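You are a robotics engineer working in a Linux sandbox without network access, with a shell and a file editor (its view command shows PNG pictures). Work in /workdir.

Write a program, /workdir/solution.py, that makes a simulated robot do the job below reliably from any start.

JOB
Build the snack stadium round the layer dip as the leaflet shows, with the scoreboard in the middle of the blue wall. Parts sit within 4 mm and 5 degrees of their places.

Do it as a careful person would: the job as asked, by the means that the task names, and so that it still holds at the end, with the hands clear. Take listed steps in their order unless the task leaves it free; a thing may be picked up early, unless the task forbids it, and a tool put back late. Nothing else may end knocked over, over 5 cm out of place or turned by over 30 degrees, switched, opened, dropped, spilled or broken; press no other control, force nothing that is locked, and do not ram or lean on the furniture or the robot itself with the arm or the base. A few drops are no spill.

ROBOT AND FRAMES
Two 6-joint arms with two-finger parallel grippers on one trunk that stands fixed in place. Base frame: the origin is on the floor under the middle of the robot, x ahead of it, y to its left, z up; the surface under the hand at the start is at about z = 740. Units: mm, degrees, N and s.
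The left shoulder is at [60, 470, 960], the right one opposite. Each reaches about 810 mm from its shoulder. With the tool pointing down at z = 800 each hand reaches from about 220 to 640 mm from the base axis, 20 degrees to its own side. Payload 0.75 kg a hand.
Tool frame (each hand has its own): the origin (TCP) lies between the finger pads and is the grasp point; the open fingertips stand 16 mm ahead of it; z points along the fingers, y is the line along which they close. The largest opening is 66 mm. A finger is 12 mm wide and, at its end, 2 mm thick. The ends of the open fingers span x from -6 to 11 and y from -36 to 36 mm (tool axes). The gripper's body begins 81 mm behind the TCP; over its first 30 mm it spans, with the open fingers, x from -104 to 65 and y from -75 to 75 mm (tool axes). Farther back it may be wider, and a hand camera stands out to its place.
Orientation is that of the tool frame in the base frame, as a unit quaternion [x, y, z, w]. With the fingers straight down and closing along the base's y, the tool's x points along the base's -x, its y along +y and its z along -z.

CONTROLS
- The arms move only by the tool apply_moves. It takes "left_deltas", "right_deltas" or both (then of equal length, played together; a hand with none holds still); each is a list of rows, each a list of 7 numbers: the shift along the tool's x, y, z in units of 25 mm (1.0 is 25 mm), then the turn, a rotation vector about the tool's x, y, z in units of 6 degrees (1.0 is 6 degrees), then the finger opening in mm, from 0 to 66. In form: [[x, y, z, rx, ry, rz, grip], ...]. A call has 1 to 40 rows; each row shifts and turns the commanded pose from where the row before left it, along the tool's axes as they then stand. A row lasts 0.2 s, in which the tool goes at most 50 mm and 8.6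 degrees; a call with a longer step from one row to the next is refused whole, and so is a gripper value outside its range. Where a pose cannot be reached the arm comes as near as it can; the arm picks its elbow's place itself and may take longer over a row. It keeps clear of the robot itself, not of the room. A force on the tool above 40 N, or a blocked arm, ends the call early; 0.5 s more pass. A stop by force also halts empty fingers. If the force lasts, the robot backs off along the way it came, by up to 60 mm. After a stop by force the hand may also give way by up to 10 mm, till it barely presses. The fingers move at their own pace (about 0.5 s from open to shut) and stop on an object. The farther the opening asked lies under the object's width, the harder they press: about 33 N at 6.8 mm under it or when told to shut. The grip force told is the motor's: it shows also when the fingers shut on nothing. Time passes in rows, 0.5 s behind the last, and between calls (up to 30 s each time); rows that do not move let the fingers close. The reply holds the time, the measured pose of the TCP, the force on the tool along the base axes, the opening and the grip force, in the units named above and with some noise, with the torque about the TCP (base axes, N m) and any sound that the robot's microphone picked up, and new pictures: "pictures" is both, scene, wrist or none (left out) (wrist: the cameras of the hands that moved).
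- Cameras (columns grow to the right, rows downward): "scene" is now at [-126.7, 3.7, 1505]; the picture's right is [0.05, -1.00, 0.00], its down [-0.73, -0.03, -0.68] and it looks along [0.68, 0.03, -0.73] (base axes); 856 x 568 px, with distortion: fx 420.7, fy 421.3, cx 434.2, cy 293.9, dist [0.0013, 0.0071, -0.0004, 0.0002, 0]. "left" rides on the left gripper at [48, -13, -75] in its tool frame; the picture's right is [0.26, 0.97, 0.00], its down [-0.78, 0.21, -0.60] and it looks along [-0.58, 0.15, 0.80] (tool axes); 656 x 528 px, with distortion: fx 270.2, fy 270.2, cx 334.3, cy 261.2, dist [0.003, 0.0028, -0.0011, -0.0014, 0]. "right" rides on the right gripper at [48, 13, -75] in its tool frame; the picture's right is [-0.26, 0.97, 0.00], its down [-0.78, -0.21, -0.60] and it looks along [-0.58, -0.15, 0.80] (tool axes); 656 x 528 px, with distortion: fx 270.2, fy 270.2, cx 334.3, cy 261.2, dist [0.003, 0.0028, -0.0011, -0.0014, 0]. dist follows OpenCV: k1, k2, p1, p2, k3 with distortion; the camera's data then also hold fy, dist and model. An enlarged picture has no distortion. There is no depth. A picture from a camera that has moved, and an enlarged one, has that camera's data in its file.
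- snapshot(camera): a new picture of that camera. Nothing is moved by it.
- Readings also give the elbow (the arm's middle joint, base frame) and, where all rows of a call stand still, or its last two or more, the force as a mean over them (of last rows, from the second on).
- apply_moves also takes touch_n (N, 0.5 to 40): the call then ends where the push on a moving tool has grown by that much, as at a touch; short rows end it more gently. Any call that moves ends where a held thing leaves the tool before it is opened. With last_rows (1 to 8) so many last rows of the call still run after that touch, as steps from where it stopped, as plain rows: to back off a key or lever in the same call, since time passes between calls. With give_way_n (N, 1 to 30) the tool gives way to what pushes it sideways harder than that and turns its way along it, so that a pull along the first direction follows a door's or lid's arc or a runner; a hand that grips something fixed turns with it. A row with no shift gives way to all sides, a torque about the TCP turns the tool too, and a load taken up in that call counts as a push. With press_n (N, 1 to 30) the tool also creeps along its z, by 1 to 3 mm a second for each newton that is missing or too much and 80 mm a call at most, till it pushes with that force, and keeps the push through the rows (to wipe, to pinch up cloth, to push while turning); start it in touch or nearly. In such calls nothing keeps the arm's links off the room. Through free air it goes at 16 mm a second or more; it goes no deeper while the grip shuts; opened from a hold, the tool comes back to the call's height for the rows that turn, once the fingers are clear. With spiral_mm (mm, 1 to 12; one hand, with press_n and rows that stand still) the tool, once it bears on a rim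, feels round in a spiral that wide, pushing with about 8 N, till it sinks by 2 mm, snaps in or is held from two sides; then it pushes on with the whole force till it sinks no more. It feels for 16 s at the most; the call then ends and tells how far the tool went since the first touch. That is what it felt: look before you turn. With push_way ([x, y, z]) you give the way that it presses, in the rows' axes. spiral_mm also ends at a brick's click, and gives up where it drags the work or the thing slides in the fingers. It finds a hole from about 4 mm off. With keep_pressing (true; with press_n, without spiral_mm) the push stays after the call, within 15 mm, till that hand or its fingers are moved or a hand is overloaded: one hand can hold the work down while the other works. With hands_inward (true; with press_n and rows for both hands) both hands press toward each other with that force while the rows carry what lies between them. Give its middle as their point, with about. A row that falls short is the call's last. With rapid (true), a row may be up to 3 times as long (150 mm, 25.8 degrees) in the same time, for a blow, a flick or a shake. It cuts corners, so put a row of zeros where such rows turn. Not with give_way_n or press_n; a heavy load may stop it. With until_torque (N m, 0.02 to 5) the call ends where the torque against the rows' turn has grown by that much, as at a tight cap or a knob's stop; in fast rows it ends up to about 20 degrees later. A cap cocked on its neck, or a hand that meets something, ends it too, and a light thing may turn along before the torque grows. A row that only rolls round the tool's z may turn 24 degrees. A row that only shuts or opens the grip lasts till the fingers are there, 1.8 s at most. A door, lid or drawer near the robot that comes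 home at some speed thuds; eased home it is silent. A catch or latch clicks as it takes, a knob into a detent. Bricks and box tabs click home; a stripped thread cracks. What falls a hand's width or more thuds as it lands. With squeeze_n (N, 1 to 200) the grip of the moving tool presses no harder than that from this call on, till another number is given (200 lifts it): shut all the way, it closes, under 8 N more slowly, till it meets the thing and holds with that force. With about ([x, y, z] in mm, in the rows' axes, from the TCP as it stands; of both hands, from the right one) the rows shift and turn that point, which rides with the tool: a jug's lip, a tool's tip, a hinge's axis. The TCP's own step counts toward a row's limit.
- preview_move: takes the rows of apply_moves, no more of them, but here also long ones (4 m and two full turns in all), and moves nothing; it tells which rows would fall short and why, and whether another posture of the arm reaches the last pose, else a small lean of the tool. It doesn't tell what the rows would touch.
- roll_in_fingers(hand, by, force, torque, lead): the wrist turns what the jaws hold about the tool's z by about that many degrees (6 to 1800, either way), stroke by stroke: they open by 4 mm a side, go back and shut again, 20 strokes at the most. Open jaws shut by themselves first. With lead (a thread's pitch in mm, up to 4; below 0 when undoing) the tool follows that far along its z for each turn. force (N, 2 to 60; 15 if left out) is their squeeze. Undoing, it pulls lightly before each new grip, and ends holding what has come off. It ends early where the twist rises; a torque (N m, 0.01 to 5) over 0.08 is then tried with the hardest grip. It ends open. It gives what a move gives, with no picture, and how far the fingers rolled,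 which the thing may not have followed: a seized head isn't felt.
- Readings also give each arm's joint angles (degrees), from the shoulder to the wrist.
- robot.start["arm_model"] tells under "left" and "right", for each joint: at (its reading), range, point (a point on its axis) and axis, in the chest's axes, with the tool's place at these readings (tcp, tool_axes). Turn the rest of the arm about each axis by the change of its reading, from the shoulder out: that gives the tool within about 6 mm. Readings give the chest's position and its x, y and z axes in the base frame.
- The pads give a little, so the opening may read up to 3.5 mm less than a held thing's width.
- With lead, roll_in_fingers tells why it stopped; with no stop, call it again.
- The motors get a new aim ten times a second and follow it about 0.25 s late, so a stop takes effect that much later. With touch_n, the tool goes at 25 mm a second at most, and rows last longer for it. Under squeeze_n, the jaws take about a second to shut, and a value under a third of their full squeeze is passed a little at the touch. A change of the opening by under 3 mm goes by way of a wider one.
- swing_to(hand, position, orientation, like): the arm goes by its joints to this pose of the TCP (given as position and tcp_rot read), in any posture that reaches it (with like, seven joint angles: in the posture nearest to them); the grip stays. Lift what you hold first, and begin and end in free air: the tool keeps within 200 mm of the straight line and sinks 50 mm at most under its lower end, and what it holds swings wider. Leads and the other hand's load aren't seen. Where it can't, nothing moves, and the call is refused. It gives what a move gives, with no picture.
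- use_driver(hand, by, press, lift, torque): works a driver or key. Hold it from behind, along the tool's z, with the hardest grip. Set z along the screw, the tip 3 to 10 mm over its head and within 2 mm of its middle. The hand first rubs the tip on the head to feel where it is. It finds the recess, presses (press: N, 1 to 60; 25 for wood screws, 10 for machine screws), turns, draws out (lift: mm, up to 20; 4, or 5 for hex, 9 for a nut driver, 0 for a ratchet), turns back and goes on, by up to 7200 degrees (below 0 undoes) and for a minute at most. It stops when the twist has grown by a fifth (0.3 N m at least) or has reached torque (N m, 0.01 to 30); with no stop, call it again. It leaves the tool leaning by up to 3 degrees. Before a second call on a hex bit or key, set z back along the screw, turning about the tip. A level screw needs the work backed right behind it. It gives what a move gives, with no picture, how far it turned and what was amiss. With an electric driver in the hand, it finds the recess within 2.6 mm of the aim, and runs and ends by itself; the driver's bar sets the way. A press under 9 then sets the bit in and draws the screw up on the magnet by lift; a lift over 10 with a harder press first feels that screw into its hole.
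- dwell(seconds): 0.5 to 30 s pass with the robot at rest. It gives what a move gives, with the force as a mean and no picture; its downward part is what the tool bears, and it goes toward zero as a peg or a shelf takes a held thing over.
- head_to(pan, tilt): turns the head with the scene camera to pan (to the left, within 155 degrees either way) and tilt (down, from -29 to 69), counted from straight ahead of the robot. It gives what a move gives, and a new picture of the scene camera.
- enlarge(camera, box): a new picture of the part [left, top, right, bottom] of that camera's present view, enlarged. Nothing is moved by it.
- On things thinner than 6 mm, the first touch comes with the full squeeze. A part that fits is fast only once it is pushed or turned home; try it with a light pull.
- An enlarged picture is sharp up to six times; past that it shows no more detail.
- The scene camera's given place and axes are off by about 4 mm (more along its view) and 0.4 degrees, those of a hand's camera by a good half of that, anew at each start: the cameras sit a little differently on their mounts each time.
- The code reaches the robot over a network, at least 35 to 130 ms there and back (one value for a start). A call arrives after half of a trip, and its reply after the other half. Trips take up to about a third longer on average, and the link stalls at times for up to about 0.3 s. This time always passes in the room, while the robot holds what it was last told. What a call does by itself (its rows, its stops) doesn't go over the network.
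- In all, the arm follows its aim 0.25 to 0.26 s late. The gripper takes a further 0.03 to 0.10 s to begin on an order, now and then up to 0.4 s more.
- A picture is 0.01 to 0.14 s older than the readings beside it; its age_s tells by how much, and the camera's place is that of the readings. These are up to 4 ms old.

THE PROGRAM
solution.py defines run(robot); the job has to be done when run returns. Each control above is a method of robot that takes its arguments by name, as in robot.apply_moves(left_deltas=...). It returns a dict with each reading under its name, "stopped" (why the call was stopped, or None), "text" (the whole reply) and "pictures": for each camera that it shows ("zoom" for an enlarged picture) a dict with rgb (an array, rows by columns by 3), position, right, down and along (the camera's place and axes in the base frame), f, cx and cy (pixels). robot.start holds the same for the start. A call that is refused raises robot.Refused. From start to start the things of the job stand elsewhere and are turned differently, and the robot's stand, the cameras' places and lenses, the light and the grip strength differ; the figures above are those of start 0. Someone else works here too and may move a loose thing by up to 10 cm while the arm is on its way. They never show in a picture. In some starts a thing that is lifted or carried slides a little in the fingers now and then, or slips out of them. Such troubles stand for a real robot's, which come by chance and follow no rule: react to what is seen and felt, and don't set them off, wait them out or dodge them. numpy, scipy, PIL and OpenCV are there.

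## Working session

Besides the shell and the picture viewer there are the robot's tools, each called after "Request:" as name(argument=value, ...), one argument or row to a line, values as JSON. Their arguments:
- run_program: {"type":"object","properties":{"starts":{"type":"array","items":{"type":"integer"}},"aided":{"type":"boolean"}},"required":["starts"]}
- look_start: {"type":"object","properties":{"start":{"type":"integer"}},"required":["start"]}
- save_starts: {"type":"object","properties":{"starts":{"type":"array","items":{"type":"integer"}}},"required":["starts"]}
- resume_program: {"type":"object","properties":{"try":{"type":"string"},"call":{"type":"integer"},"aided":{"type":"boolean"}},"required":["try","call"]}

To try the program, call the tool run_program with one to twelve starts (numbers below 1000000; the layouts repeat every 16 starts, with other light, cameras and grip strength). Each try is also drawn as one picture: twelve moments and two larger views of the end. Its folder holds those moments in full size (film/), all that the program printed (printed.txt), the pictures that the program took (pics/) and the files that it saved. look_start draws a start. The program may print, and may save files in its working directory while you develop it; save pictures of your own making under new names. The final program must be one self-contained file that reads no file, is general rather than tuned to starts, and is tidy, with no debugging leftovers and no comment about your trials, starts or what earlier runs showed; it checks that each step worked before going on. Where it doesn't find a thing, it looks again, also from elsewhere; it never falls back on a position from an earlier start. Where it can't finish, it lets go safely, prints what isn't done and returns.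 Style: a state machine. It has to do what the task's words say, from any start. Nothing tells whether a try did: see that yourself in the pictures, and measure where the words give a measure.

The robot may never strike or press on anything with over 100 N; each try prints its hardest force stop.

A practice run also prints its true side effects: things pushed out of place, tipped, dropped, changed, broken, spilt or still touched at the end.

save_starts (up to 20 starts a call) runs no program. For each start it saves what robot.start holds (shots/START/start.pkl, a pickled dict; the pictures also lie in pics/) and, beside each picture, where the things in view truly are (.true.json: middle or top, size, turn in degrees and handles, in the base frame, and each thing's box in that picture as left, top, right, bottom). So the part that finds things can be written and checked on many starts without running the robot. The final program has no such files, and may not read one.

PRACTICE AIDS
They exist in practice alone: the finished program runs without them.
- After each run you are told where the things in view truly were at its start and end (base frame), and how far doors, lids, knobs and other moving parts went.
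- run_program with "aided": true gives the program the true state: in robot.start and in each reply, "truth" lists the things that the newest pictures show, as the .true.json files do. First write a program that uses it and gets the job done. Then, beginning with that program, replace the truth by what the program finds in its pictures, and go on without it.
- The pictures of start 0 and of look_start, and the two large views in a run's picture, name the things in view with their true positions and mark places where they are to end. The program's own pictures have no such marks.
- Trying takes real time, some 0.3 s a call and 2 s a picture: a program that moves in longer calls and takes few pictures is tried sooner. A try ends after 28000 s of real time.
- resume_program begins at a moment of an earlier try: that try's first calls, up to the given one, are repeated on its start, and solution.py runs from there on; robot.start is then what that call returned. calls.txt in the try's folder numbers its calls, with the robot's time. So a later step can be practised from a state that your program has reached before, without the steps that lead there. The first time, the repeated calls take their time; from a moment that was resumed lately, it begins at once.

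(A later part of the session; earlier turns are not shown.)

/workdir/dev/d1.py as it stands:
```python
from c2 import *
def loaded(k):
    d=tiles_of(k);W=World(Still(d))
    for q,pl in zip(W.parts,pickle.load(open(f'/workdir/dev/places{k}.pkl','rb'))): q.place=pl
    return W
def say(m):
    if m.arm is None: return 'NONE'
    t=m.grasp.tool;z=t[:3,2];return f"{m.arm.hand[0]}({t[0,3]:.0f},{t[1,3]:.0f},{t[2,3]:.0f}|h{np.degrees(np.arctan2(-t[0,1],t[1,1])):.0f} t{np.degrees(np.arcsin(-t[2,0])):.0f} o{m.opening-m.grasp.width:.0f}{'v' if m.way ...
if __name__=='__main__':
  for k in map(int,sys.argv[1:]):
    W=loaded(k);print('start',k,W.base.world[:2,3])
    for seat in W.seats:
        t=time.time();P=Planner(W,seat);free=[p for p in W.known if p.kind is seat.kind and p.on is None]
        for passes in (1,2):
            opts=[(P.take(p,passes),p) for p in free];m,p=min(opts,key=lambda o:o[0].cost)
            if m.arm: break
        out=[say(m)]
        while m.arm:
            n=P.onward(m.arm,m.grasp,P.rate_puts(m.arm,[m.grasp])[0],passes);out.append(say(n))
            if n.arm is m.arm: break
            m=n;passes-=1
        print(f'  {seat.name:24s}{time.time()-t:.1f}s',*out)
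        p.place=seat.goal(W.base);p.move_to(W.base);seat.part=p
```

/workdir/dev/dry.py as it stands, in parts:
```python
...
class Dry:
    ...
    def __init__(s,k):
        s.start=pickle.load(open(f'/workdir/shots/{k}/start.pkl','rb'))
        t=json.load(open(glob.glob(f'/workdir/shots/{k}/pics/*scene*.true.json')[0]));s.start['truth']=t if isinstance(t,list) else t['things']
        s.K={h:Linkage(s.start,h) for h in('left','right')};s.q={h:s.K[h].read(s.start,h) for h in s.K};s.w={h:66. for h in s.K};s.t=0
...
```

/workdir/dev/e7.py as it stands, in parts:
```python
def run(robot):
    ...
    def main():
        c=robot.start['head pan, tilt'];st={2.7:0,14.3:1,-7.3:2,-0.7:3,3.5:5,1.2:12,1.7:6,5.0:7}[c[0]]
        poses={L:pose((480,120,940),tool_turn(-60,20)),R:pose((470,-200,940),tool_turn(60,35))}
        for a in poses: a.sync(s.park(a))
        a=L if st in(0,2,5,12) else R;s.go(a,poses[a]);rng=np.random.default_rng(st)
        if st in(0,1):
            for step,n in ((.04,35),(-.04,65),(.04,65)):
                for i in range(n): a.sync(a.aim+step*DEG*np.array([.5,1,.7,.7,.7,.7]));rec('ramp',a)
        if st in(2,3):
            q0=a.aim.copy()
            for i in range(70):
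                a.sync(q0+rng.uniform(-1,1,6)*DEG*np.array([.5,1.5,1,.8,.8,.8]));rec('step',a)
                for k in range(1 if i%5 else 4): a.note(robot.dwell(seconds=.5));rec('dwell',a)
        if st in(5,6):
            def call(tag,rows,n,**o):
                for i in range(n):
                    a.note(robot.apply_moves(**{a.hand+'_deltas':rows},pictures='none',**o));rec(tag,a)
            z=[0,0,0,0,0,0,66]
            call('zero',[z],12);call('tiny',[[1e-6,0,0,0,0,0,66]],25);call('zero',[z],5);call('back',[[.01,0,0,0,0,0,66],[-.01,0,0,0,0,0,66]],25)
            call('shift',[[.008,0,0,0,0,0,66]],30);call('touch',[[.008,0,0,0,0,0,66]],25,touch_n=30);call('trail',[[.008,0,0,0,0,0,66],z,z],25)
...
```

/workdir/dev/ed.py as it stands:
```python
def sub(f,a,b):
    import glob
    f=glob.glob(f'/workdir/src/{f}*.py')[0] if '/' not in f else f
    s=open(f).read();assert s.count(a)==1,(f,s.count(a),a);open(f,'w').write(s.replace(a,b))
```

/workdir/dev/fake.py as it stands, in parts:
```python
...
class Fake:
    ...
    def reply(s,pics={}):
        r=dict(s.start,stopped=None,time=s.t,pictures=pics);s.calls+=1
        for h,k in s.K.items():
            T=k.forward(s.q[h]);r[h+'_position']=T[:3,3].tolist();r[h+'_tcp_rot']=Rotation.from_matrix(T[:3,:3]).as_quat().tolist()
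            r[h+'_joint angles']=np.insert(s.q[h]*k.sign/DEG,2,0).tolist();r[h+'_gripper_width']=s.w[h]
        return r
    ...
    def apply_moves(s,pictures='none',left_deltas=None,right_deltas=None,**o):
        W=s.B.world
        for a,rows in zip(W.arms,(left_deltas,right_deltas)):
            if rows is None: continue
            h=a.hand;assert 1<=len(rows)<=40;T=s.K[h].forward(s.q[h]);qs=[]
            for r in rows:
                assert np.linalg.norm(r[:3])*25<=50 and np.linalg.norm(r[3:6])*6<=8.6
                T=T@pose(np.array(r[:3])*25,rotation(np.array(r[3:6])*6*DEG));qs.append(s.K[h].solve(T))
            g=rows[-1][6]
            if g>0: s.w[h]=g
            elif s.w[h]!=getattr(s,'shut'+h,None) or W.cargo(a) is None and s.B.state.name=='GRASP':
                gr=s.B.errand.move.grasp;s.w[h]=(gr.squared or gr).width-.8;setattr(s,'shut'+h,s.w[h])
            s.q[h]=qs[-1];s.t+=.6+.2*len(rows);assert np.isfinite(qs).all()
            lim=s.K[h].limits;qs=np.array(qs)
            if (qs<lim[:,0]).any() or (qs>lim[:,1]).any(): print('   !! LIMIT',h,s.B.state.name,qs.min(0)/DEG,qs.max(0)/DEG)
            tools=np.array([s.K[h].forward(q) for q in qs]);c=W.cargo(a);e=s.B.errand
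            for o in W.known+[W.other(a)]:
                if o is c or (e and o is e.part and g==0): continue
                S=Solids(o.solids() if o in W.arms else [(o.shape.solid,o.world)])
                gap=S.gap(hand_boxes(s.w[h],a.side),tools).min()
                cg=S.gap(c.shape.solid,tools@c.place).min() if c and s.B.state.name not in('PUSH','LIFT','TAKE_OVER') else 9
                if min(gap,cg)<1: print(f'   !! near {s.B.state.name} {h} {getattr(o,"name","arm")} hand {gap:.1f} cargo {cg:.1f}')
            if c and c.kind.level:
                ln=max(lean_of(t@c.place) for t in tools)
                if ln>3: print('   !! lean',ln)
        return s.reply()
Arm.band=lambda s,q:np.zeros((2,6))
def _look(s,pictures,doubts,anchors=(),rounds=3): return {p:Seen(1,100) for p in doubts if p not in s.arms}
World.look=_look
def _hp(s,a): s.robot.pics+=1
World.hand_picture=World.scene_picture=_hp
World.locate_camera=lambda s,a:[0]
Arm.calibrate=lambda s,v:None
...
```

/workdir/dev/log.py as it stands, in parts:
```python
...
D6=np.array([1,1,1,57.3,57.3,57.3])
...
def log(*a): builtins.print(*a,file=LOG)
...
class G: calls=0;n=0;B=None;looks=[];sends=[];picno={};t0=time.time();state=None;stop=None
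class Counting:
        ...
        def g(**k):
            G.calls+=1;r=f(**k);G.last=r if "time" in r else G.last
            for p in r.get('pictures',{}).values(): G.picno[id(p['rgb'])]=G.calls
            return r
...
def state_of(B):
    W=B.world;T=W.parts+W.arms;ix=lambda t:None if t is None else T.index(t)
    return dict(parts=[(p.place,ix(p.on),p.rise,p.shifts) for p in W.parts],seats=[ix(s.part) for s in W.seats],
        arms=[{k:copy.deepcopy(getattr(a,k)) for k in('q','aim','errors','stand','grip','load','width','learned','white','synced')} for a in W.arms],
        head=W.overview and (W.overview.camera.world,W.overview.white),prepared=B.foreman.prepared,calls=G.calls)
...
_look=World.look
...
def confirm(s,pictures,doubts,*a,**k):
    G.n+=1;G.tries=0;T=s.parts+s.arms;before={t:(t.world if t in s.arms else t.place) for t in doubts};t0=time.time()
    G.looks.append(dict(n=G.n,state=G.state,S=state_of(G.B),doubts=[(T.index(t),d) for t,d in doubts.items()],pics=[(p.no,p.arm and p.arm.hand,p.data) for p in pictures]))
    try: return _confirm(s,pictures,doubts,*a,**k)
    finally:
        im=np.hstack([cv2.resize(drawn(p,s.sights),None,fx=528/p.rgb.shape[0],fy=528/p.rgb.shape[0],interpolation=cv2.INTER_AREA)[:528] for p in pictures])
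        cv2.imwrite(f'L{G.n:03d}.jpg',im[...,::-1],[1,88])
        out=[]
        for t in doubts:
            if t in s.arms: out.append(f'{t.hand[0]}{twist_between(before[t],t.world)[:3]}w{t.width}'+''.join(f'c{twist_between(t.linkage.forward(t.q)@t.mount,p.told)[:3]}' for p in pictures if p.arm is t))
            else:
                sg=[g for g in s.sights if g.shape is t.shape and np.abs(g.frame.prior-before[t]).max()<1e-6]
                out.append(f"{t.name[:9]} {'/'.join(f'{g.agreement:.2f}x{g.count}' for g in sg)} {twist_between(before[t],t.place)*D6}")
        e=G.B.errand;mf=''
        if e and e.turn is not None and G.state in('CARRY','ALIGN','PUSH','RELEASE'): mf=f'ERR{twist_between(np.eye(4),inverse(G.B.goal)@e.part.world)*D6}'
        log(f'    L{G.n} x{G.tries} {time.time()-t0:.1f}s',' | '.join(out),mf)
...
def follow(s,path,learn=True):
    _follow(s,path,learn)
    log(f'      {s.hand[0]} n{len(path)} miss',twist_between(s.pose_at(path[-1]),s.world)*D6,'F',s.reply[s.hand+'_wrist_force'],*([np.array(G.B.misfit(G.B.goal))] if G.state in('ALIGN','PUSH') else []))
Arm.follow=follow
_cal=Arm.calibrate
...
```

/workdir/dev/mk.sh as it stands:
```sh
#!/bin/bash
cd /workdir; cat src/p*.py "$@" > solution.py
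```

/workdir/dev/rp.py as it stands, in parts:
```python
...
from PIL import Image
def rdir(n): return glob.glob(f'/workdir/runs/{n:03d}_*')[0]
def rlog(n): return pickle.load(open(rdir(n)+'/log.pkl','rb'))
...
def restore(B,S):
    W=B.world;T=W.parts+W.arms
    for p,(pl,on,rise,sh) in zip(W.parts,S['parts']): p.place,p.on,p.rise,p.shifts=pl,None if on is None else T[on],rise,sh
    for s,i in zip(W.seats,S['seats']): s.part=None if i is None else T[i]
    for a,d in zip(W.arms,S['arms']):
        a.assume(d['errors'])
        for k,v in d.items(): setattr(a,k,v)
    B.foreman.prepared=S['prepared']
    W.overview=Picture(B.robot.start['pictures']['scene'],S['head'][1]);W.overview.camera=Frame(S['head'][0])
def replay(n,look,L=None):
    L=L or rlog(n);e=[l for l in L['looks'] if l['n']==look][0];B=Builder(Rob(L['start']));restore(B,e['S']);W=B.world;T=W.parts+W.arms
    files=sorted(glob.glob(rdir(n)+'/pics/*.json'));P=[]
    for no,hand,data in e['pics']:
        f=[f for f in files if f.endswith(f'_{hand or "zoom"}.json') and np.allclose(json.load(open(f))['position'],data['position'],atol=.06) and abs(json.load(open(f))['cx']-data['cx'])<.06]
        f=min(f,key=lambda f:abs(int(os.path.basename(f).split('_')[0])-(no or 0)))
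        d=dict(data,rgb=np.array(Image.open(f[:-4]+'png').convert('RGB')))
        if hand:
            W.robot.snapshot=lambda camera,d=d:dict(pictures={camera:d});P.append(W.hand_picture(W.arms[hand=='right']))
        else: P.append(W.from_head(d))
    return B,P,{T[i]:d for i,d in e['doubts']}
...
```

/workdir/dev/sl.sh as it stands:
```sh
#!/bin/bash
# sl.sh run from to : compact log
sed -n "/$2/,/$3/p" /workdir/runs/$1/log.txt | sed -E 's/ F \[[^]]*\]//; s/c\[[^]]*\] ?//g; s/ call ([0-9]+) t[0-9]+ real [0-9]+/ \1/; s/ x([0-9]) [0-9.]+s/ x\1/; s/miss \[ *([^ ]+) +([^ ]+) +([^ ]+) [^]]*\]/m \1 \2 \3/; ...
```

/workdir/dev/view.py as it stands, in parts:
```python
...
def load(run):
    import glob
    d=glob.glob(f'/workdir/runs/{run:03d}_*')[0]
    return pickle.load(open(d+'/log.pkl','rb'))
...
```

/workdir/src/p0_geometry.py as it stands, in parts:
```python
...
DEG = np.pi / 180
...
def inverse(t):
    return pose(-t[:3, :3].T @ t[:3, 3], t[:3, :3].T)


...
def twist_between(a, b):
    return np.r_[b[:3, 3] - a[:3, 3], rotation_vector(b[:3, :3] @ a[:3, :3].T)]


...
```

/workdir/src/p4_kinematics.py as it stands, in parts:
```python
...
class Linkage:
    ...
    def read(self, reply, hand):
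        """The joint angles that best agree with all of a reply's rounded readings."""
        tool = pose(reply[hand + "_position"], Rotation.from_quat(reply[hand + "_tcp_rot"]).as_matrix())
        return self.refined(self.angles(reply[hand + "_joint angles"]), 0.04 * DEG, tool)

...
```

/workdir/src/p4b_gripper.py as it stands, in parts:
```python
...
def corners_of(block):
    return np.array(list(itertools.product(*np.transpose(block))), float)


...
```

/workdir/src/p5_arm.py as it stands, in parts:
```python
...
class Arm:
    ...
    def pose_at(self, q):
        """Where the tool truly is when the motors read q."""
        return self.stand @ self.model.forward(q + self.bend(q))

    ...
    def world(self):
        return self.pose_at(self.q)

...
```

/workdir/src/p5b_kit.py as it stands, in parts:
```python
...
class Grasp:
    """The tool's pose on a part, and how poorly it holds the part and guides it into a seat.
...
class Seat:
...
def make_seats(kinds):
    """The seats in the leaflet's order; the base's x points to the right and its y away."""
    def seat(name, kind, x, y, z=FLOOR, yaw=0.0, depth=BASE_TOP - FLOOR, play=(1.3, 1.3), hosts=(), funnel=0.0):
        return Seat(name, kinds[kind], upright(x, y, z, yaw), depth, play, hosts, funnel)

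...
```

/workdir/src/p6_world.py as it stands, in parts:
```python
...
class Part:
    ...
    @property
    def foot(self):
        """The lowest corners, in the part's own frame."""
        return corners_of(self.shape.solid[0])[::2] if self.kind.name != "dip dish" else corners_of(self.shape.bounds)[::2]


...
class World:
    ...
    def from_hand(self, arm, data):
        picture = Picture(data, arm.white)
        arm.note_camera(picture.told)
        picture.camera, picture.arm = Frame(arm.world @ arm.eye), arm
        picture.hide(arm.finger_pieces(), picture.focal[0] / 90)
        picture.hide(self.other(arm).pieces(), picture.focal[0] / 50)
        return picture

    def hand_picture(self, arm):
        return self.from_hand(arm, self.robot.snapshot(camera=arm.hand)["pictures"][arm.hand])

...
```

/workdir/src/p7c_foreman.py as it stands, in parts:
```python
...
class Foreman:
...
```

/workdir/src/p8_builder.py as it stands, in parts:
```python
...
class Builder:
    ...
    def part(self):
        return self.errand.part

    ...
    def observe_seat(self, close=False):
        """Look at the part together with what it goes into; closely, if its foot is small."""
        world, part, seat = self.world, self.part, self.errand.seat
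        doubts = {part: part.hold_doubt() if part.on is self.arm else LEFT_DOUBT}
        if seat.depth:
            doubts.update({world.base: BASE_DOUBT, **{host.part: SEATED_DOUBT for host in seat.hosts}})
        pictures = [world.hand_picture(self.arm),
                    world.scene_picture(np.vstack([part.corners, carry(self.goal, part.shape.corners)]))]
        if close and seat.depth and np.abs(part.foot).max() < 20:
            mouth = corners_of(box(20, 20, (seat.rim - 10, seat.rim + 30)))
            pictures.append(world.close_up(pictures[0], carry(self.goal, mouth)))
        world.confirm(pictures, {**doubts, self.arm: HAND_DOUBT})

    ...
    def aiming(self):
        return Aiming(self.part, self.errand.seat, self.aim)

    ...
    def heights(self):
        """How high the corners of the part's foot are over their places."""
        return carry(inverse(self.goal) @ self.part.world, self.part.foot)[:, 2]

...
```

```bash
cd /workdir/dev; export OMP_NUM_THREADS=1
cat > edit.py <<'E'
from ed import sub
sub('p6','''    def foot(self):
        """The lowest corners, in the part's own frame."""
        return corners_of(self.shape.solid[0])[::2] if self.kind.name != "dip dish" else corners_of(self.shape.bounds)[::2]
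''','''    def sole(self):
        """The lowest corners, in the part's own frame."""
        return corners_of(self.shape.solid[0])[::2] * (1, 1, 0)
''')
sub('p7d','part.foot','part.sole')
sub('p8','np.abs(part.foot)','np.abs(part.sole)')
sub('p8','self.part.foot','self.part.sole')
def rep(f,a,b):
    s=open(f).read();assert a in s,a;open(f,'w').write(s.replace(a,b))
rep('fake.py','World.hand_picture=World.scene_picture=_hp','World.hand_picture=World.scene_picture=_hp\nWorld.close_up=lambda s,*a:None')
rep('fake.py',"not in('PUSH','LIFT','TAKE_OVER')","not in('PUSH','PECK','SET_DOWN','LIFT','TAKE_OVER')")
rep('fake.py',"def _look(s,pictures,doubts,anchors=(),rounds=3): return","def _look(s,pictures,doubts,anchors=(),rounds=3):\n    return")
rep('log.py','''    log(f'      {s.hand[0]} n{len(path)} miss',twist_between(s.pose_at(path[-1]),s.world)*D6,'F',s.reply[s.hand+'_wrist_force'],*([np.array(G.B.misfit(G.B.goal))] if G.state in('ALIGN','PUSH') else []))
''','''    log(f'      {s.hand[0]} n{len(path)} miss',twist_between(s.pose_at(path[-1]),s.world)*D6,'F',s.reply[s.hand+'_wrist_force'],aimed())
def aimed():
    B=G.B
    return f'h{B.heights.max()-B.errand.seat.rim:.1f} a{B.aiming.miss:.2f}' if G.state in('ALIGN','PECK','PUSH','BACK_OFF') else ''
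_shake=Arm.shake
def shake(s,change):
    q=s.q+change;_shake(s,change);d=(s.q-q)/DEG
    log(f'      {s.hand[0]} n0 S',' '.join(f"{'W_ERPT'[j] if change[j] else 'wserpt'[j]}{d[j]:.2f}".replace('0.','.') for j in range(6) if change[j] or abs(d[j])>.06),aimed())
Arm.shake=shake
''')
rep('log.py',"G.state in('CARRY','ALIGN','PUSH','RELEASE'): mf=f'ERR{twist_between(np.eye(4),inverse(G.B.goal)@e.part.world)*D6}'","G.state in('CARRY','ALIGN','PECK','BACK_OFF','PUSH','RELEASE'): mf=f'ERR{twist_between(np.eye(4),inverse(G.B.goal)@e.part.world)*D6} '+aimed()")
rep('log.py',"sg=[g for g in s.sights if g.shape is t.shape and np.abs(g.frame.prior-before[t]).max()<1e-6]","sg=[g for g in s.sights if g.shape is t.shape and (t.on in s.arms or np.abs(g.frame.prior-before[t]).max()<1e-6)]")
rep('log.py',"parts=[(p.place,ix(p.on),p.rise,p.shifts) for p in W.parts],","parts=[(p.place,ix(p.on),p.rise,p.shifts) for p in W.parts],holds=[(p.anchor,p.grasp and vars(p.grasp)|dict(squared=None)) for p in W.parts],names=[s.name for s in W.seats],")
rep('rp.py',"    for s,i in zip(W.seats,S['seats'])","    for p,(an,g) in zip(W.parts,S['holds']): p.anchor,p.grasp=an,g and Grasp(**g)\n    W.seats[:]=[s for s in W.seats if s.name in S['names']]\n    for s,i in zip(W.seats,S['seats'])")
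rep('rp.py',"f.endswith(f'_{hand or \"zoom\"}.json')","f.endswith((f'_{hand}.json','_zoom.json'))")
rep('rp.py',"W.robot.snapshot=lambda camera,d=d:dict(pictures={camera:d});P.append(W.hand_picture(W.arms[hand=='right']))","P.append(W.from_hand(W.arms[hand=='right'],d))")
rep('rp.py',"def rdir(n): return glob.glob(f'/workdir/runs/{n:03d}_*')[0]","def rdir(n): return glob.glob(f'/workdir/runs/{n:03d}_*')[0] if isinstance(n,int) else '/workdir/runs/'+n")
E
python3 edit.py
cat > mkv.py <<'E'
"""mkv.py seconds start:seatwords,... : write var.py that keeps only some seats"""
import sys,pickle
V={}
for a in sys.argv[2:]:
    k,w=a.split(':');V[tuple(pickle.load(open(f'/workdir/shots/{k}/start.pkl','rb'))['head pan, tilt'])+tuple(round(x/20) for x in pickle.load(open(f'/workdir/shots/{k}/start.pkl','rb'))['left_position'])]=w.split(',')
open('/workdir/dev/var.py','w').write(f'''
G.stop=lambda B,name:name in('choose','recover','back_off') and (B.setbacks>=5 or time.time()-G.t0>{sys.argv[1]})
V={V}
_begin=begin
def begin(robot):
    st=_begin(robot);me=np.r_[robot.start['head pan, tilt'],np.array(robot.start['left_position'])/20]
    k=min(V,key=lambda k:np.abs(me-k).sum())
    if np.abs(me-k).sum()<3: G.B.world.seats[:]=[s for s in G.B.world.seats if any(w.replace('_',' ') in s.name for w in V[k])]
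    G.B.world.all_seats=make_seats(G.B.world.kinds)
    return st
Foreman.small_parts=property(lambda s:[p for p in s.world.known if p.kind.pinches and p.on is None and any(x.kind is p.kind for x in s.world.seats)])
''')
E
./mk.sh; (timeout 280 python3 fake.py 6 > /tmp/f6.txt 2>&1 &  timeout 280 python3 fake.py 14 > /tmp/f14.txt 2>&1; wait); cut -c1-150 /tmp/f6.txt /tmp/f14.txt
```

```text
start 6
    72 dip dish[ 350. -339.]->dip dish [6s] r(72,0,57|h-90 t-0 o16v)1.5  [0s] r(72,0,57|h-90 t-0 o16v)1.2  
   110 blue tray[ 535. -321.]->blue tray [3s] r(-60,0,43|h-0 t30 o10v)13.5  [0s] r(-60,0,43|h-0 t30 o4v)6.0  
   143 red tray[ 467. -323.]->red tray [5s] r(0,0,39|h-0 t10 o16z)4.7  [0s] r(0,0,39|h-0 t10 o4z)4.0  
   171 white tray[ 617. -223.]->white tray [3s] r(-15,0,33|h180 t-30 o16z)14.3  [0s] l(30,0,39|h180 t40 o16z)13.6  [0s] l(30,0,39|h180 t40 o10v)1.8  
   245 black tray[ 615. -372.]->black tray [3s] r(0,0,39|h-0 t-0 o16v)1.9  [0s] r(0,0,39|h-0 t-0 o10v)1.2  
   284 goal post[389. 295.]->left goal post [2s] l(0,0,70|h-90 t20 o16z)4.6  [0s] l(0,0,70|h-90 t20 o4v)4.0     !! near RELEASE left dip dish hand 0.2

   316 goal post[485. 292.]->right goal post [2s] l(0,25,79|h-90 t40 o16v)7.8  [0s] l(0,25,79|h-90 t40 o6z)5.3     !! near ALIGN left black tray hand 

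   348 corner post[310. 350.]->far left corner post [5s] l(0,0,60|h-0 t20 o16z)1.1  [0s] l(0,0,60|h-0 t20 o16v)0.8  
   382 corner post[675. 134.]->aside [5s] l(0,0,74|h-0 t50 o16z)2.2  [3s] l(0,0,74|h-0 t50 o16v)0.3 (array([ 295., -200.]), -90) 
   413 corner post[ 295. -200.]->far right corner post [5s] r(0,0,46|h-90 t20 o16v)0.1  [0s] r(0,0,46|h-90 t20 o16z)0.0  
   461 corner post[383. 603.]->near left corner post [5s] l(0,0,46|h-90 t20 o16z)0.1  [0s] l(0,0,46|h-90 t20 o16v)0.0  
   497 corner post[352. 411.]->near right corner post [3s] l(0,0,46|h-0 t30 o16z)0.6  [0s] l(0,0,46|h-0 t30 o16z)0.0  
   537 blue wall[515. 476.]->blue wall [1s] l(80,0,58|h180 t20 o10z)9.5  [0s] l(80,0,58|h180 t20 o16v)4.4  
   571 red wall[522. 512.]->red wall [5s] l(0,0,50|h180 t-0 o16v)1.0  [0s] l(0,0,50|h180 t-0 o16v)1.0  
   605 white wall[509. 441.]->left white wall [4s] l(0,0,58|h180 t10 o16v)1.2  [0s] l(0,0,58|h180 t10 o16v)0.0  
   638 white wall[503. 406.]->right white wall [8s] l(-20,0,50|h180 t-30 o16v)12.9  [0s] r(40,0,58|h180 t30 o16z)12.6  [0s] r(40,0,58|h180 t30 o16v)1.
   693 scoreboard[692. 247.]->scoreboard [1s] l(28,0,47|h-0 t50 o16v)4.2  [0s] l(28,0,47|h-0 t50 o16z)2.4  
   732 pennant[601. 285.]->left pennant [1s] l(0,0,55|h-0 t20 o16z)0.2  [0s] l(0,0,55|h-0 t20 o16v)0.0  
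   757 pennant[551. 287.]->right pennant [2s] l(0,0,86|h-0 t-0 o16v)15.6  [0s] r(0,0,46|h-0 t80 o16z)15.6  [0s] r(0,0,46|h-0 t80 o16v)2.8  The stadium

== 6 sim 819 calls 355 pics 373 cpu 86
start 14
    71 dip dish[ 311. -335.]->dip dish [7s] r(72,0,57|h-90 t-0 o16v)0.6  [0s] r(72,0,57|h-90 t-0 o16v)0.3  
   105 blue tray[ 487. -323.]->blue tray [3s] r(-15,0,43|h-0 t30 o6z)9.6  [0s] r(-15,0,43|h-0 t30 o4z)4.5     !! near RELEASE right dip dish hand -0.1

   138 red tray[ 423. -342.]->red tray [5s] r(0,0,39|h-0 t10 o16z)4.7  [0s] r(0,0,39|h-0 t10 o4v)4.0  
   166 white tray[ 556. -280.]->white tray [15s] r(-15,0,33|h180 t-30 o16z)14.0  [0s] l(30,0,39|h180 t40 o16z)13.6  [0s] l(30,0,39|h180 t40 o16v)1.8  
   240 black tray[ 567. -420.]->black tray [3s] r(-15,0,39|h-0 t10 o16z)2.0  [0s] r(-15,0,39|h-0 t10 o10v)1.1  
   275 goal post[296. 243.]->left goal post [3s] l(0,0,70|h90 t20 o16z)4.2  [0s] l(0,0,70|h90 t20 o4v)4.0     !! near RELEASE left dip dish hand 0.2 c

   308 goal post[391. 247.]->right goal post [1s] l(0,-25,79|h90 t50 o16v)12.4  [0s] l(0,-25,79|h90 t50 o6v)10.8     !! near ALIGN left black tray han
   !! near RELEASE left goal post hand 0.8 cargo 9.0

   339 corner post[300. 309.]->far left corner post [6s] l(0,0,46|h-0 t20 o16z)0.1  [0s] l(0,0,46|h-0 t20 o16v)0.0  
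   374 corner post[608. 101.]->aside [6s] l(0,0,74|h-90 t30 o16z)0.6  [4s] l(0,0,74|h-90 t30 o16v)0.8 (array([250.,  50.]), -90) 
   404 corner post[250.  50.]->far right corner post [6s] r(0,0,46|h-90 t20 o16v)0.6  [0s] r(0,0,46|h-90 t20 o16v)0.0  
   453 corner post[338. 547.]->near left corner post [6s] l(0,0,46|h-90 t30 o16z)0.3  [0s] l(0,0,46|h-90 t30 o16v)0.0  
   486 corner post[303. 454.]->near right corner post [3s] l(0,0,60|h-90 t40 o16v)2.0  [0s] l(0,0,60|h-90 t40 o16z)1.0  
   523 blue wall[489. 405.]->blue wall [1s] l(-40,0,50|h180 t-10 o10z)14.5  [0s] r(40,0,58|h180 t40 o16z)13.2  [0s] r(40,0,58|h180 t40 o16v)1.6  
   580 red wall[497. 440.]->red wall [5s] l(0,0,50|h180 t-0 o16v)1.0  [0s] l(0,0,50|h180 t-0 o16v)1.0  
   619 white wall[481. 369.]->left white wall [4s] l(0,0,58|h180 t10 o16v)1.3  [0s] l(0,0,58|h180 t10 o16v)0.0  
   651 white wall[473. 335.]->right white wall [9s] l(-20,0,50|h180 t-30 o16v)12.8  [1s] r(40,0,58|h180 t30 o16z)12.6  [0s] r(40,0,58|h180 t30 o16v)1.
   706 scoreboard[598. 221.]->aside [4s] l(14,0,36|h-0 t15 o16z)0.2  [2s] l(14,0,36|h-0 t15 o16v)2.2 (array([430., 575.]), 105) 
   741 scoreboard[430. 575.]->scoreboard [3s] l(-14,0,36|h-0 t50 o16v)2.2  [0s] l(-14,0,36|h-0 t50 o16z)1.5  
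   779 pennant[508. 249.]->left pennant [1s] l(0,0,55|h-0 t20 o16v)0.3  [0s] l(0,0,55|h-0 t20 o16z)0.0  
   805 pennant[458. 247.]->right pennant [4s] l(0,0,86|h-0 t-20 o16z)14.7  [0s] r(0,0,46|h-0 t80 o16z)14.6  [0s] r(0,0,46|h-0 t80 o16v)2.8  The stadiu

== 14 sim 868 calls 376 pics 395 cpu 115
```

```bash
cd /workdir/dev; python3 mkv.py 900 6:corner,wall,score,pennant 7:corner,wall,score,pennant 5:dish,white_tray,black_tray,goal 14:dish,black_tray,goal; ./mk.sh dev/log.py dev/var.py
```

```text
(no output)
```

Request:
run_program(
  starts=[6,7,5,14],
)

```text
start 6: the program ran to its end; ended at 541 s after 307 calls; force stops 0; side effects: none; picture: runs/019_start6/film.png
truly, at the start (base frame, mm): stadium base middle [445.0, 32.0, 750.0], turned -88.0 degrees; layer dip dish middle [348.0, -341.0, 770.0], turned 84.0 degrees; red snack tray middle [464.0, -325.0, 761.0], turned -91.0 degrees; blue snack tray middle [532.0, -323.0, 761.0], turned -91.0 degrees; white snack tray middle [616.0, -225.0, 761.0], turned -90.0 degrees; black snack tray middle [612.0, -374.0, 761.0], turned -87.0 degrees; red stadium wall middle [522.0, 508.0, 778.0], turned -10.0 degrees; blue stadium wall middle [515.0, 472.0, 778.0], turned -10.0 degrees; white stadium wall middle [509.0, 437.0, 778.0], turned -10.0 degrees; white stadium wall middle [502.0, 402.0, 778.0], turned -10.0 degrees; corner post middle [310.0, 347.0, 782.0], turned 79.0 degrees; corner post middle [352.0, 408.0, 782.0], turned 27.0 degrees; corner post middle [674.0, 131.0, 782.0], turned 6.0 degrees; corner post middle [384.0, 599.0, 782.0], turned -148.0 degrees; goal post middle [386.0, 291.0, 808.0], turned -92.0 degrees; orange pennant middle [551.0, 262.0, 792.0],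 turned -92.0 degrees
truly, at the end (base frame, mm): stadium base middle [446.0, 32.0, 750.0], turned -88.0 degrees; layer dip dish middle [348.0, -341.0, 770.0], turned 84.0 degrees; red snack tray middle [464.0, -325.0, 761.0], turned -91.0 degrees; blue snack tray middle [532.0, -323.0, 761.0], turned -91.0 degrees; white snack tray middle [616.0, -225.0, 761.0], turned -90.0 degrees; black snack tray middle [612.0, -374.0, 761.0], turned -87.0 degrees; red stadium wall middle [522.0, 508.0, 778.0], turned -10.0 degrees; blue stadium wall middle [515.0, 472.0, 778.0], turned -10.0 degrees; white stadium wall middle [509.0, 437.0, 778.0], turned -10.0 degrees; white stadium wall middle [502.0, 402.0, 778.0], turned -10.0 degrees; corner post middle [570.0, -127.0, 791.0], turned -178.0 degrees; corner post middle [352.0, 408.0, 782.0], turned 27.0 degrees; corner post middle [561.0, 198.0, 791.0], turned -88.0 degrees; corner post middle [321.0, 192.0, 791.0], turned 92.0 degrees; goal post middle [386.0, 291.0, 808.0], turned -92.0 degrees; goal post middle [481.0, 287.0, 808.0], turned -92.0 degrees
seats 3 calls 307 real 932

start 7: the program ran to its end; ended at 554 s after 333 calls; force stops 0; side effects: none; picture: runs/019_start7/film.png
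truly, at the start (base frame, mm): stadium base middle [430.0, -5.0, 750.0], turned -90.0 degrees; layer dip dish middle [320.0, -306.0, 770.0], turned -89.0 degrees; red snack tray middle [423.0, -359.0, 761.0], turned -90.0 degrees; blue snack tray middle [495.0, -314.0, 761.0], turned -88.0 degrees; white snack tray middle [569.0, -284.0, 761.0], turned -96.0 degrees; black snack tray middle [570.0, -415.0, 761.0], turned -90.0 degrees; red stadium wall middle [436.0, 446.0, 778.0], turned 1.0 degrees; blue stadium wall middle [436.0, 410.0, 778.0], turned 1.0 degrees; white stadium wall middle [437.0, 374.0, 778.0], turned 1.0 degrees; white stadium wall middle [438.0, 338.0, 778.0], turned 1.0 degrees; corner post middle [286.0, 269.0, 782.0], turned -94.0 degrees; corner post middle [415.0, 535.0, 782.0], turned 174.0 degrees; corner post middle [728.0, 247.0, 782.0], turned -171.0 degrees; corner post middle [563.0, 291.0, 782.0], turned -97.0 degrees; goal post middle [386.0, 210.0, 808.0], turned -82.0 degrees; orange pennant middle [554.0, 211.0, 792.0], turned -82.0 degrees
truly, at the end (base frame, mm): stadium base middle [430.0, -5.0, 750.0], turned -90.0 degrees; layer dip dish middle [320.0, -306.0, 770.0], turned -89.0 degrees; red snack tray middle [423.0, -359.0, 761.0], turned -90.0 degrees; blue snack tray middle [495.0, -314.0, 761.0], turned -88.0 degrees; white snack tray middle [569.0, -284.0, 761.0], turned -96.0 degrees; black snack tray middle [570.0, -415.0, 761.0], turned -90.0 degrees; red stadium wall middle [436.0, 446.0, 778.0], turned 1.0 degrees; blue stadium wall middle [436.0, 410.0, 778.0], turned 1.0 degrees; white stadium wall middle [437.0, 374.0, 778.0], turned 1.0 degrees; white stadium wall middle [438.0, 338.0, 778.0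], turned 1.0 degrees; corner post middle [310.0, 158.0, 791.0], turned 1.0 degrees; corner post middle [550.0, 158.0, 791.0], turned 0.0 degrees; corner post middle [550.0, -168.0, 791.0], turned 0.0 degrees; corner post middle [310.0, -168.0, 791.0], turned -89.0 degrees; goal post middle [386.0, 210.0, 808.0], turned -82.0 degrees; orange pennant middle [554.0, 211.0, 792.0], turned -82.0 degrees
[150 L23] GRASP: the fingers do not get round the corner post
seats 4 calls 333 real 935

start 5: the program ran to its end; ended at 548 s after 319 calls; force stops 0; side effects: none; picture: runs/019_start5/film.png
truly, at the start (base frame, mm): stadium base middle [480.0, -55.0, 750.0], turned -90.0 degrees; layer dip dish middle [357.0, -399.0, 770.0], turned -75.0 degrees; red snack tray middle [458.0, -375.0, 761.0], turned -90.0 degrees; blue snack tray middle [525.0, -398.0, 761.0], turned -89.0 degrees; white snack tray middle [604.0, -325.0, 761.0], turned -87.0 degrees; black snack tray middle [616.0, -455.0, 761.0], turned -100.0 degrees; red stadium wall middle [443.0, 391.0, 778.0], turned -8.0 degrees; blue stadium wall middle [438.0, 356.0, 778.0], turned -8.0 degrees; white stadium wall middle [433.0, 320.0, 778.0], turned -8.0 degrees; white stadium wall middle [428.0, 284.0, 778.0], turned -8.0 degrees; corner post middle [397.0, 460.0, 782.0], turned -115.0 degrees; corner post middle [561.0, 503.0, 782.0], turned -91.0 degrees; corner post middle [301.0, 36.0, 782.0], turned -65.0 degrees; corner post middle [622.0, 190.0, 782.0], turned 39.0 degrees; goal post middle [320.0, 177.0, 808.0], turned -86.0 degrees; orange pennant middle [487.0, 165.0, 792.0], turned -86.0 degrees
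truly, at the end (base frame, mm): stadium base middle [480.0, -55.0, 750.0], turned -90.0 degrees; layer dip dish middle [481.0, -56.0, 779.0], turned -90.0 degrees; red snack tray middle [458.0, -375.0, 761.0], turned -90.0 degrees; blue snack tray middle [525.0, -398.0, 761.0], turned -89.0 degrees; white snack tray middle [481.0, 71.0, 770.0], turned 0.0 degrees; black snack tray middle [481.0, -182.0, 770.0], turned 0.0 degrees; red stadium wall middle [443.0, 391.0, 778.0], turned -8.0 degrees; blue stadium wall middle [438.0, 356.0, 778.0], turned -8.0 degrees; white stadium wall middle [433.0, 320.0, 778.0], turned -8.0 degrees; white stadium wall middle [428.0, 284.0, 778.0], turned -8.0 degrees; corner post middle [397.0, 460.0, 782.0], turned -115.0 degrees; corner post middle [561.0, 503.0, 782.0], turned -91.0 degrees; corner post middle [301.0, 36.0, 782.0], turned -65.0 degrees; corner post middle [622.0, 190.0, 782.0], turned 39.0 degrees; goal post middle [480.0, 35.0, 812.0], turned -90.0 degrees; orange pennant middle [487.0, 165.0, 792.0], turned -86.0 degrees
seats 4 calls 319 real 938

start 14: the program ran to its end; ended at 530 s after 336 calls; force stops 0; side effects: stadium goal0 is still touched; picture: runs/019_start14/film.png
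truly, at the start (base frame, mm): stadium base middle [426.0, -12.0, 750.0], turned -91.0 degrees; layer dip dish middle [312.0, -339.0, 770.0], turned -83.0 degrees; red snack tray middle [422.0, -344.0, 761.0], turned -89.0 degrees; blue snack tray middle [487.0, -325.0, 761.0], turned -90.0 degrees; white snack tray middle [556.0, -282.0, 761.0], turned -96.0 degrees; black snack tray middle [567.0, -422.0, 761.0], turned -91.0 degrees; red stadium wall middle [496.0, 436.0, 778.0], turned -13.0 degrees; blue stadium wall middle [488.0, 401.0, 778.0], turned -13.0 degrees; white stadium wall middle [480.0, 366.0, 778.0], turned -13.0 degrees; white stadium wall middle [471.0, 331.0, 778.0], turned -13.0 degrees; corner post middle [337.0, 543.0, 782.0], turned 57.0 degrees; corner post middle [299.0, 305.0, 782.0], turned 80.0 degrees; corner post middle [607.0, 98.0, 782.0], turned 131.0 degrees; corner post middle [302.0, 450.0, 782.0], turned -61.0 degrees; goal post middle [293.0, 237.0, 808.0], turned -87.0 degrees; orange pennant middle [460.0, 222.0, 792.0], turned -87.0 degrees
truly, at the end (base frame, mm): stadium base middle [426.0, -12.0, 750.0], turned -91.0 degrees; layer dip dish middle [426.0, -13.0, 779.0], turned 89.0 degrees; red snack tray middle [422.0, -344.0, 761.0], turned -89.0 degrees; blue snack tray middle [487.0, -325.0, 761.0], turned -90.0 degrees; white snack tray middle [556.0, -282.0, 761.0], turned -96.0 degrees; black snack tray middle [424.0, -139.0, 770.0], turned -1.0 degrees; red stadium wall middle [496.0, 436.0, 778.0], turned -13.0 degrees; blue stadium wall middle [488.0, 401.0, 778.0], turned -13.0 degrees; white stadium wall middle [480.0, 366.0, 778.0], turned -13.0 degrees; white stadium wall middle [471.0, 331.0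, 778.0], turned -13.0 degrees; corner post middle [337.0, 543.0, 782.0], turned 57.0 degrees; corner post middle [299.0, 305.0, 782.0], turned 80.0 degrees; corner post middle [607.0, 98.0, 782.0], turned 131.0 degrees; corner post middle [302.0, 450.0, 782.0], turned -61.0 degrees; goal post middle [431.0, 78.0, 823.0], turned -90.0 degrees; orange pennant middle [460.0, 222.0, 792.0], turned -87.0 degrees
[201 L33] RELEASE: the goal post does not sit in its place
seats 2 calls 336 real 917
```

```bash
cd /workdir; dev/sl.sh 019_start7 "CHOOSE" "zzzz" | awk '/ CARRY/{p=1} /CHOOSE/{p=0} p||/ERRAND|>>>/' | cut -c1-420 | head -75
```

```text
ERRAND scoreboard[659 96.]->aside cpu5 l(29,6,49|h-130 t35 o16z)11.0 pinch
 CARRY 49
 l n26 m -1.9 -2.4 0.5 ;
 L4 x1 scoreboar 0.88x114/0.99x214 [0 -0.1 0.2 0.1 0 0.1] | l[0.1 -1.3 0]w17.7ERR[-1.3 4.2 149.7 0.5 -0.1 -0.5] 
 l n15 m -1.2 0.4 1.5 ;
 L5 x1 scoreboar 0.91x115/0.94x211 [0.1 0.4 -0.1 -0.7 0 0.2] | l[-0.1 0.7 0.2]w17.7ERR[1.7 -0.3 13.6 -0.5 0.2 0.3] 
 SET_DOWN 55
 l n4 m -0.9 -0.5 -1.5 ; l n4 m 1.9 1.4 3.5 ; l n4 m 2.5 1.3 6.1 ; l n9 m 0 -0.1 -1.4 ;
 L6 x1 scoreboar 0.93x199/0.92x253 [0.4 0.7 0.5 0.5 -0.2 -0.3] | l[0.9 -0.3 -2.3]w33.7
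ERRAND corner post[414 533.]->far left corner post cpu6 l(0,0,60|h90 t20 o16z)1.3
 CARRY 76
 l n44 m 0.4 1.3 2.1 ;
 L10 x1 corner po 0.86x238/0.89x260 [0 0.1 -0.4 -0.1 -0.1 -0.1] | base 0.98x260/0.98x193 [0 0 0 0 0 0.] | l[-0.7 0.3 0.6]w25.2ERR[-0.3 -1.7 143.1 0.2 0.4 0.2] 
 l n13 m 0.6 -1.7 3.3 ;
 L11 x1 corner po 0.86x238/0.84x260/0.88x156 [0.1 -0.1 -0.1 0.1 -0.1 0.2] | base 0.87x260/0.98x231/0.76x62 [0.2 0.1 0 0 0 0] | l[0 0.3 0]w25.2ERR[-0.6 1.6 27.1 0.1 0.3 -0.2] 
 ALIGN 84
 l n5 m 1.2 1.4 0.8 h8.1 a1.81; l n0 S W.24 s.29 e-.07 R.07 p.22 T.01 h5.0 a3.54; l n0 S e.35 R-.21 p-.45 T.32 h4.7 a1.23; l n0 S R-.03 p.25 T.32 h4.0 a1.46; l n0 S E.15 r-.12 P-.26 t.22 h0.6 a0.66; l n2 m -0.3 0.1 1 h8.7 a0.58; l n0 S s-.14 e-.10 r.12 p.24 T-.39 h10.4 a1.29; l n0 S e-.11 r-.12 P.01 t.20 h12.0 a1.11; l n0 S s-.09 E-.07 r.13 P.17 h8.7 a0.72; l n0 S P-.14 T-.02 h9.0 a0.59;
 L12 x1 corner po 0.85x238/0.86x260/0.86x160 [0 0 0 0 0 -0.1] | base 0.86x260/0.99x229/0.68x58 [0 0 0 0 0 0.] | l[-0.4 -0.2 -0.2]w25.2ERR[-2.8 1.6 20.5 1.2 1.2 0.3] h9.1 a0.57
 PECK 97
 l n2 m 0.5 -0.4 1.3 h-5.2 a1.13;
 L13 x1 corner po 0.82x219/0.83x260/0.84x152 [0.2 0.1 0.3 0 0.2 0.2] | base 0.91x241/0.98x243/0.90x45 [0 0 0 0 0 0.] | l[-0.3 0 0.1]w25.2ERR[0.6 -0.4 6.3 0.5 0.3 0] h-5.5 a1.87
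 PUSH 101
 l n4 m 0.1 -0.7 3.2 h-10.8 a5.07;
 L14 x3 corner po 0.81x212/0.79x256/0.78x147 [0 -0.1 -0.2 0.1 0 0.1] | base 0.91x244/0.97x249/0.92x54 [0.1 0 0 0 0 0] | l[0.3 -0.3 -0.5]w25.2ERR[-0.4 0.5 1.2 0.1 -0.1 0] h-10.7 a5.55
 RELEASE 105
 l n9 m 1 -0.1 2.7 ;
 L15 x1 corner po 0.87x260/0.85x260 [0.2 0.1 1 0.1 0.1 0.3] | base 0.97x260/0.98x249 [-0.2 -0.1 0 0 0 -0.1] | l[0 -0.2 0]w42.2ERR[-0.1 0.2 1 -0.1 0.1 0.3] 
>>> far left corner post: placed
ERRAND corner post[728 244.]->aside cpu6 l(0,0,74|h0 t60 o16v)1.2
 CARRY 124
 l n54 m -0.3 -0.4 0.3 ;
 L19 x1 corner po 0.87x182/0.95x260 [-0.2 0.2 -0.1 -0.2 0.5 -0.2] | l[1.1 0.1 0.5]w24.8ERR[-1.2 0.4 150.1 -0.2 0.5 0.5] 
 l n15 m -0.1 -1.2 1.4 ;
 L20 x1 corner po 0.87x177/0.96x260 [0.8 -0.1 -0.3 -0.1 -0.1 0] | l[-0.5 0.1 -0.4]w24.8ERR[-0.5 1.1 12.6 0.3 -0.2 0.1] 
 SET_DOWN 131
 l n4 m -1 0.8 -0.5 ; l n4 m -1.3 -0.2 2.3 ; l n9 m -0.1 -1.4 -0.2 ;
 L21 x1 corner po 0.78x77/0.96x260 [0.8 0.1 0.1 0 -0.1 0] | l[0.2 0.1 -1.1]w41.8
ERRAND corner post[249 50.]->far right corner post cpu6 r(0,0,46|h0 t10 o16v)0.8
>>> GRASP: the fingers do not get round the corner post
ERRAND corner post[248 50.]->far right corner post cpu6 r(0,0,60|h180 t10 o16z)1.7
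 CARRY 173
 r n22 m -0.2 -0.6 5.2 ;
 L28 x1 corner po 0.90x239/0.90x221 [0 -0.1 0.3 0.1 0.2 0.4] | base 0.99x157/0.99x197 [0 0 0 0 0 0.] | r[-0.2 -0.1 0.5]w25.2ERR[0.3 0.6 145.8 -0.4 0.1 -0.4] 
 r n13 m 0.8 -0.9 -1.4 ;
 L29 x1 corner po 0.86x240/0.83x205/0.84x177 [0.2 0.2 -0.5 0 -0.2 -0.4] | base 0.99x101/0.99x235/0.96x54 [-0.1 0 0 0 0 0] | r[0 -0.2 -0.1]w25.2ERR[-0.3 1.1 23 0.2 0 0] 
 ALIGN 180
 r n0 S w.06 s.11 e-.06 R.10 P.12 t-.42 h10.8 a1.26; r n0 S s.07 R-.04 p-.17 T.08 h10.1 a0.51; r n0 S s.13 e-.21 P-.07 t-.33 h9.9 a1.82; r n0 S R.06 P.35 T-.18 h9.4 a1.83; r n0 S R-.20 P.14 T.14 h9.4 a1.47; r n0 S R.17 P.01 t-.16 h9.4 a1.18; r n0 S e.11 R-.10 p-.38 t.12 h9.1 a1.86; r n0 S R.14 P-.24 t-.17 h8.7 a1.46; r n0 S R.19 P-.13 h8.3 a1.75; r n0 S R-.25 P.34 T-.10 h8.1 a2.94; r n0 S e.19 R-.06 P-.34 t.18 h7.0 a
 L30 x1 corner po 0.88x240/0.85x202/0.86x179 [0 0 0.1 0 0 -0.1] | base 0.98x88/0.99x231/0.93x42 [0.3 0 0 0 0 0] | r[0.3 0.4 -0.2]w25.2ERR[-1.9 -0.7 17.1 0 0.6 0.1] h5.3 a0.55
 PECK 197
 r n2 m 1.1 1.2 2.4 h-3.7 a1.59;
 L31 x1 corner po 0.83x222/0.86x186/0.83x163 [0.3 0.1 0.2 -0.2 0.5 0] | base 0.96x92/0.99x246/0.93x48 [-0.3 0 0 0 0 0] | r[-0.2 -0.6 -0.2]w25.2ERR[0.2 0.4 7.8 0.1 -0.6 0] h-4.0 a1.56
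 PUSH 201
 r n4 m 0.1 -0.3 2.1 h-11.9 a5.45;
 L32 x1 corner po 0.87x214/0.83x149/0.83x158 [0.7 0.1 0.1 -0.1 0.8 0] | base 0.93x87/0.98x251/0.91x46 [0.1 0 0 0 0 0] | r[-0.1 0.1 0.2]w25.2ERR[0.5 0.2 0.2 -0.3 -0.7 -0.1] h-11.6 a4.44
 RELEASE 205
 r n9 m -0.1 -0.1 -4.8 ;
 L33 x1 corner po 0.87x260/0.87x260 [0.4 0.6 0.3 -0.1 0 -0.5] | base 0.92x108/0.98x251 [0 0 0 0 0 -0.] | r[0 0.1 0]w42.2ERR[-0.6 0.4 0.3 0 -0.1 -0.5] 
>>> far right corner post: placed
ERRAND corner post[286 267.]->near left corner post cpu4 l(0,0,46|h-90 t30 o16z)0.2
 CARRY 226
 l n31 m 3.4 3.3 1.1 ;
 L37 x1 corner po 0.90x196/0.95x26 [0.4 -0.1 -1.4 0.2 1.8 -0.2] | base 0.97x260/0.99x260 [0.3 0.1 0 0 0 -0.1] | l[0 0.5 -0.1]w24.8ERR[3.2 -3 142.1 1 0.1 0.5] 
 l n14 m 3 -1.6 2.9 ;
 L38 x1 corner po 0.88x195/0.90x3/0.87x118 [-0.2 -0.1 -0.2 0 -1.4 0.3] | base 0.94x147/0.99x179/0.97x68 [0.1 0.1 0 0 0 0] | l[-0.1 -0.2 0.4]w24.8ERR[-2 -3.5 27.4 -1.8 -0.2 0.4] 
 ALIGN 233
 l n5 m 2.8 -0.2 1.1 h8.5 a3.96; l n0 S R.31 P.13 T-.10 h7.0 a1.19; l n0 S W-.08 e.24 r.30 t-.62 h6.4 a1.06; l n0 S R.31 P.06 t.20 h7.2 a1.01; l n0 S R.52 p-.08 T-.66 h7.3 a1.26; l n0 S e.24 R.54 p-.20 T-.57 h6.0 a0.41;
 L39 x1 corner po 0.87x194/0.71x11/0.86x124 [0 0 -0.1 0 -0.1 0.1] | base 0.87x128/0.99x181/0.93x50 [-0.1 0 0 0 0 0] | l[0 0.1 -0.3]w24.8ERR[-2.2 -1.9 17.5 -0.5 1 0] h5.8 a0.99
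 l n0 S R-.11 p.14 T-.18 h5.5 a1.60; l n0 S W.09 e-.06 R-.15 p.12 t.21 h6.2 a1.03; l n0 S R.05 P-.05 T.23 h5.9 a0.62; l n0 S r-.09 P.10 t.11 h5.6 a0.80; l n0 S R-.07 P-.15 T.35 h5.8 a1.03; l n0 S r.31 P-.03 T-.26 h6.1 a0.63; l n0 S R-.17 p-.08 T.16 h5.8 a0.72; l n0 S R.06 P.03 T.17 h5.7 a0.62; l n0 S R-.41 T.38 h5.3 a1.06; l n0 S R-.42 P.05 t.11 h5.3 a0.97; l n0 S R-.23 p-.10 h5.4 a0.93; l n0 S e.09 R.45 P-.07 t-.60 
 L40 x1 corner po 0.88x195/0.78x8/0.86x124 [0 0 0 0.1 0.1 0.1] | base 0.87x129/0.99x180/0.93x51 [0 0 0 0 0 -0.] | l[0.2 0 0.1]w24.8ERR[-3 -2.2 17.6 -0.6 1.1 0] h6.0 a1.43
 l n0 S R.01 p.10 T.23 h5.5 a0.99; l n0 S r.21 p-.19 T-.34 h5.8 a1.28; l n0 S r.23 P-.10 T-.47 h5.9 a1.28; l n0 S R.22 P-.02 T.13 h5.6 a0.60; l n0 S R-.01 t.19 h5.4 a0.13;
 L41 x1 corner po 0.87x197/0.70x11/0.87x124 [0 0 0 -0.1 0.1 -0.1] | base 0.86x128/0.99x181/0.94x51 [0 0 0 0 0 0.] | l[0 -0.1 -0.2]w24.8ERR[-2.6 -1.4 17.1 -0.3 1 -0.1] h5.4 a0.50
 PECK 265
 l n2 m 0.8 -1.7 1.3 h-4.9 a2.22;
 L42 x1 corner po 0.87x187/0.86x7/0.91x128 [1.1 -0.5 -0.1 1 1.3 1.4] | base 0.84x123/0.98x180/0.94x52 [0 0.1 0 0 0 0] | l[-0.1 0.2 0.1]w24.8ERR[0.1 1.1 6.5 1.6 -0.1 -1.9] h-5.1 a4.34
 PUSH 269
```

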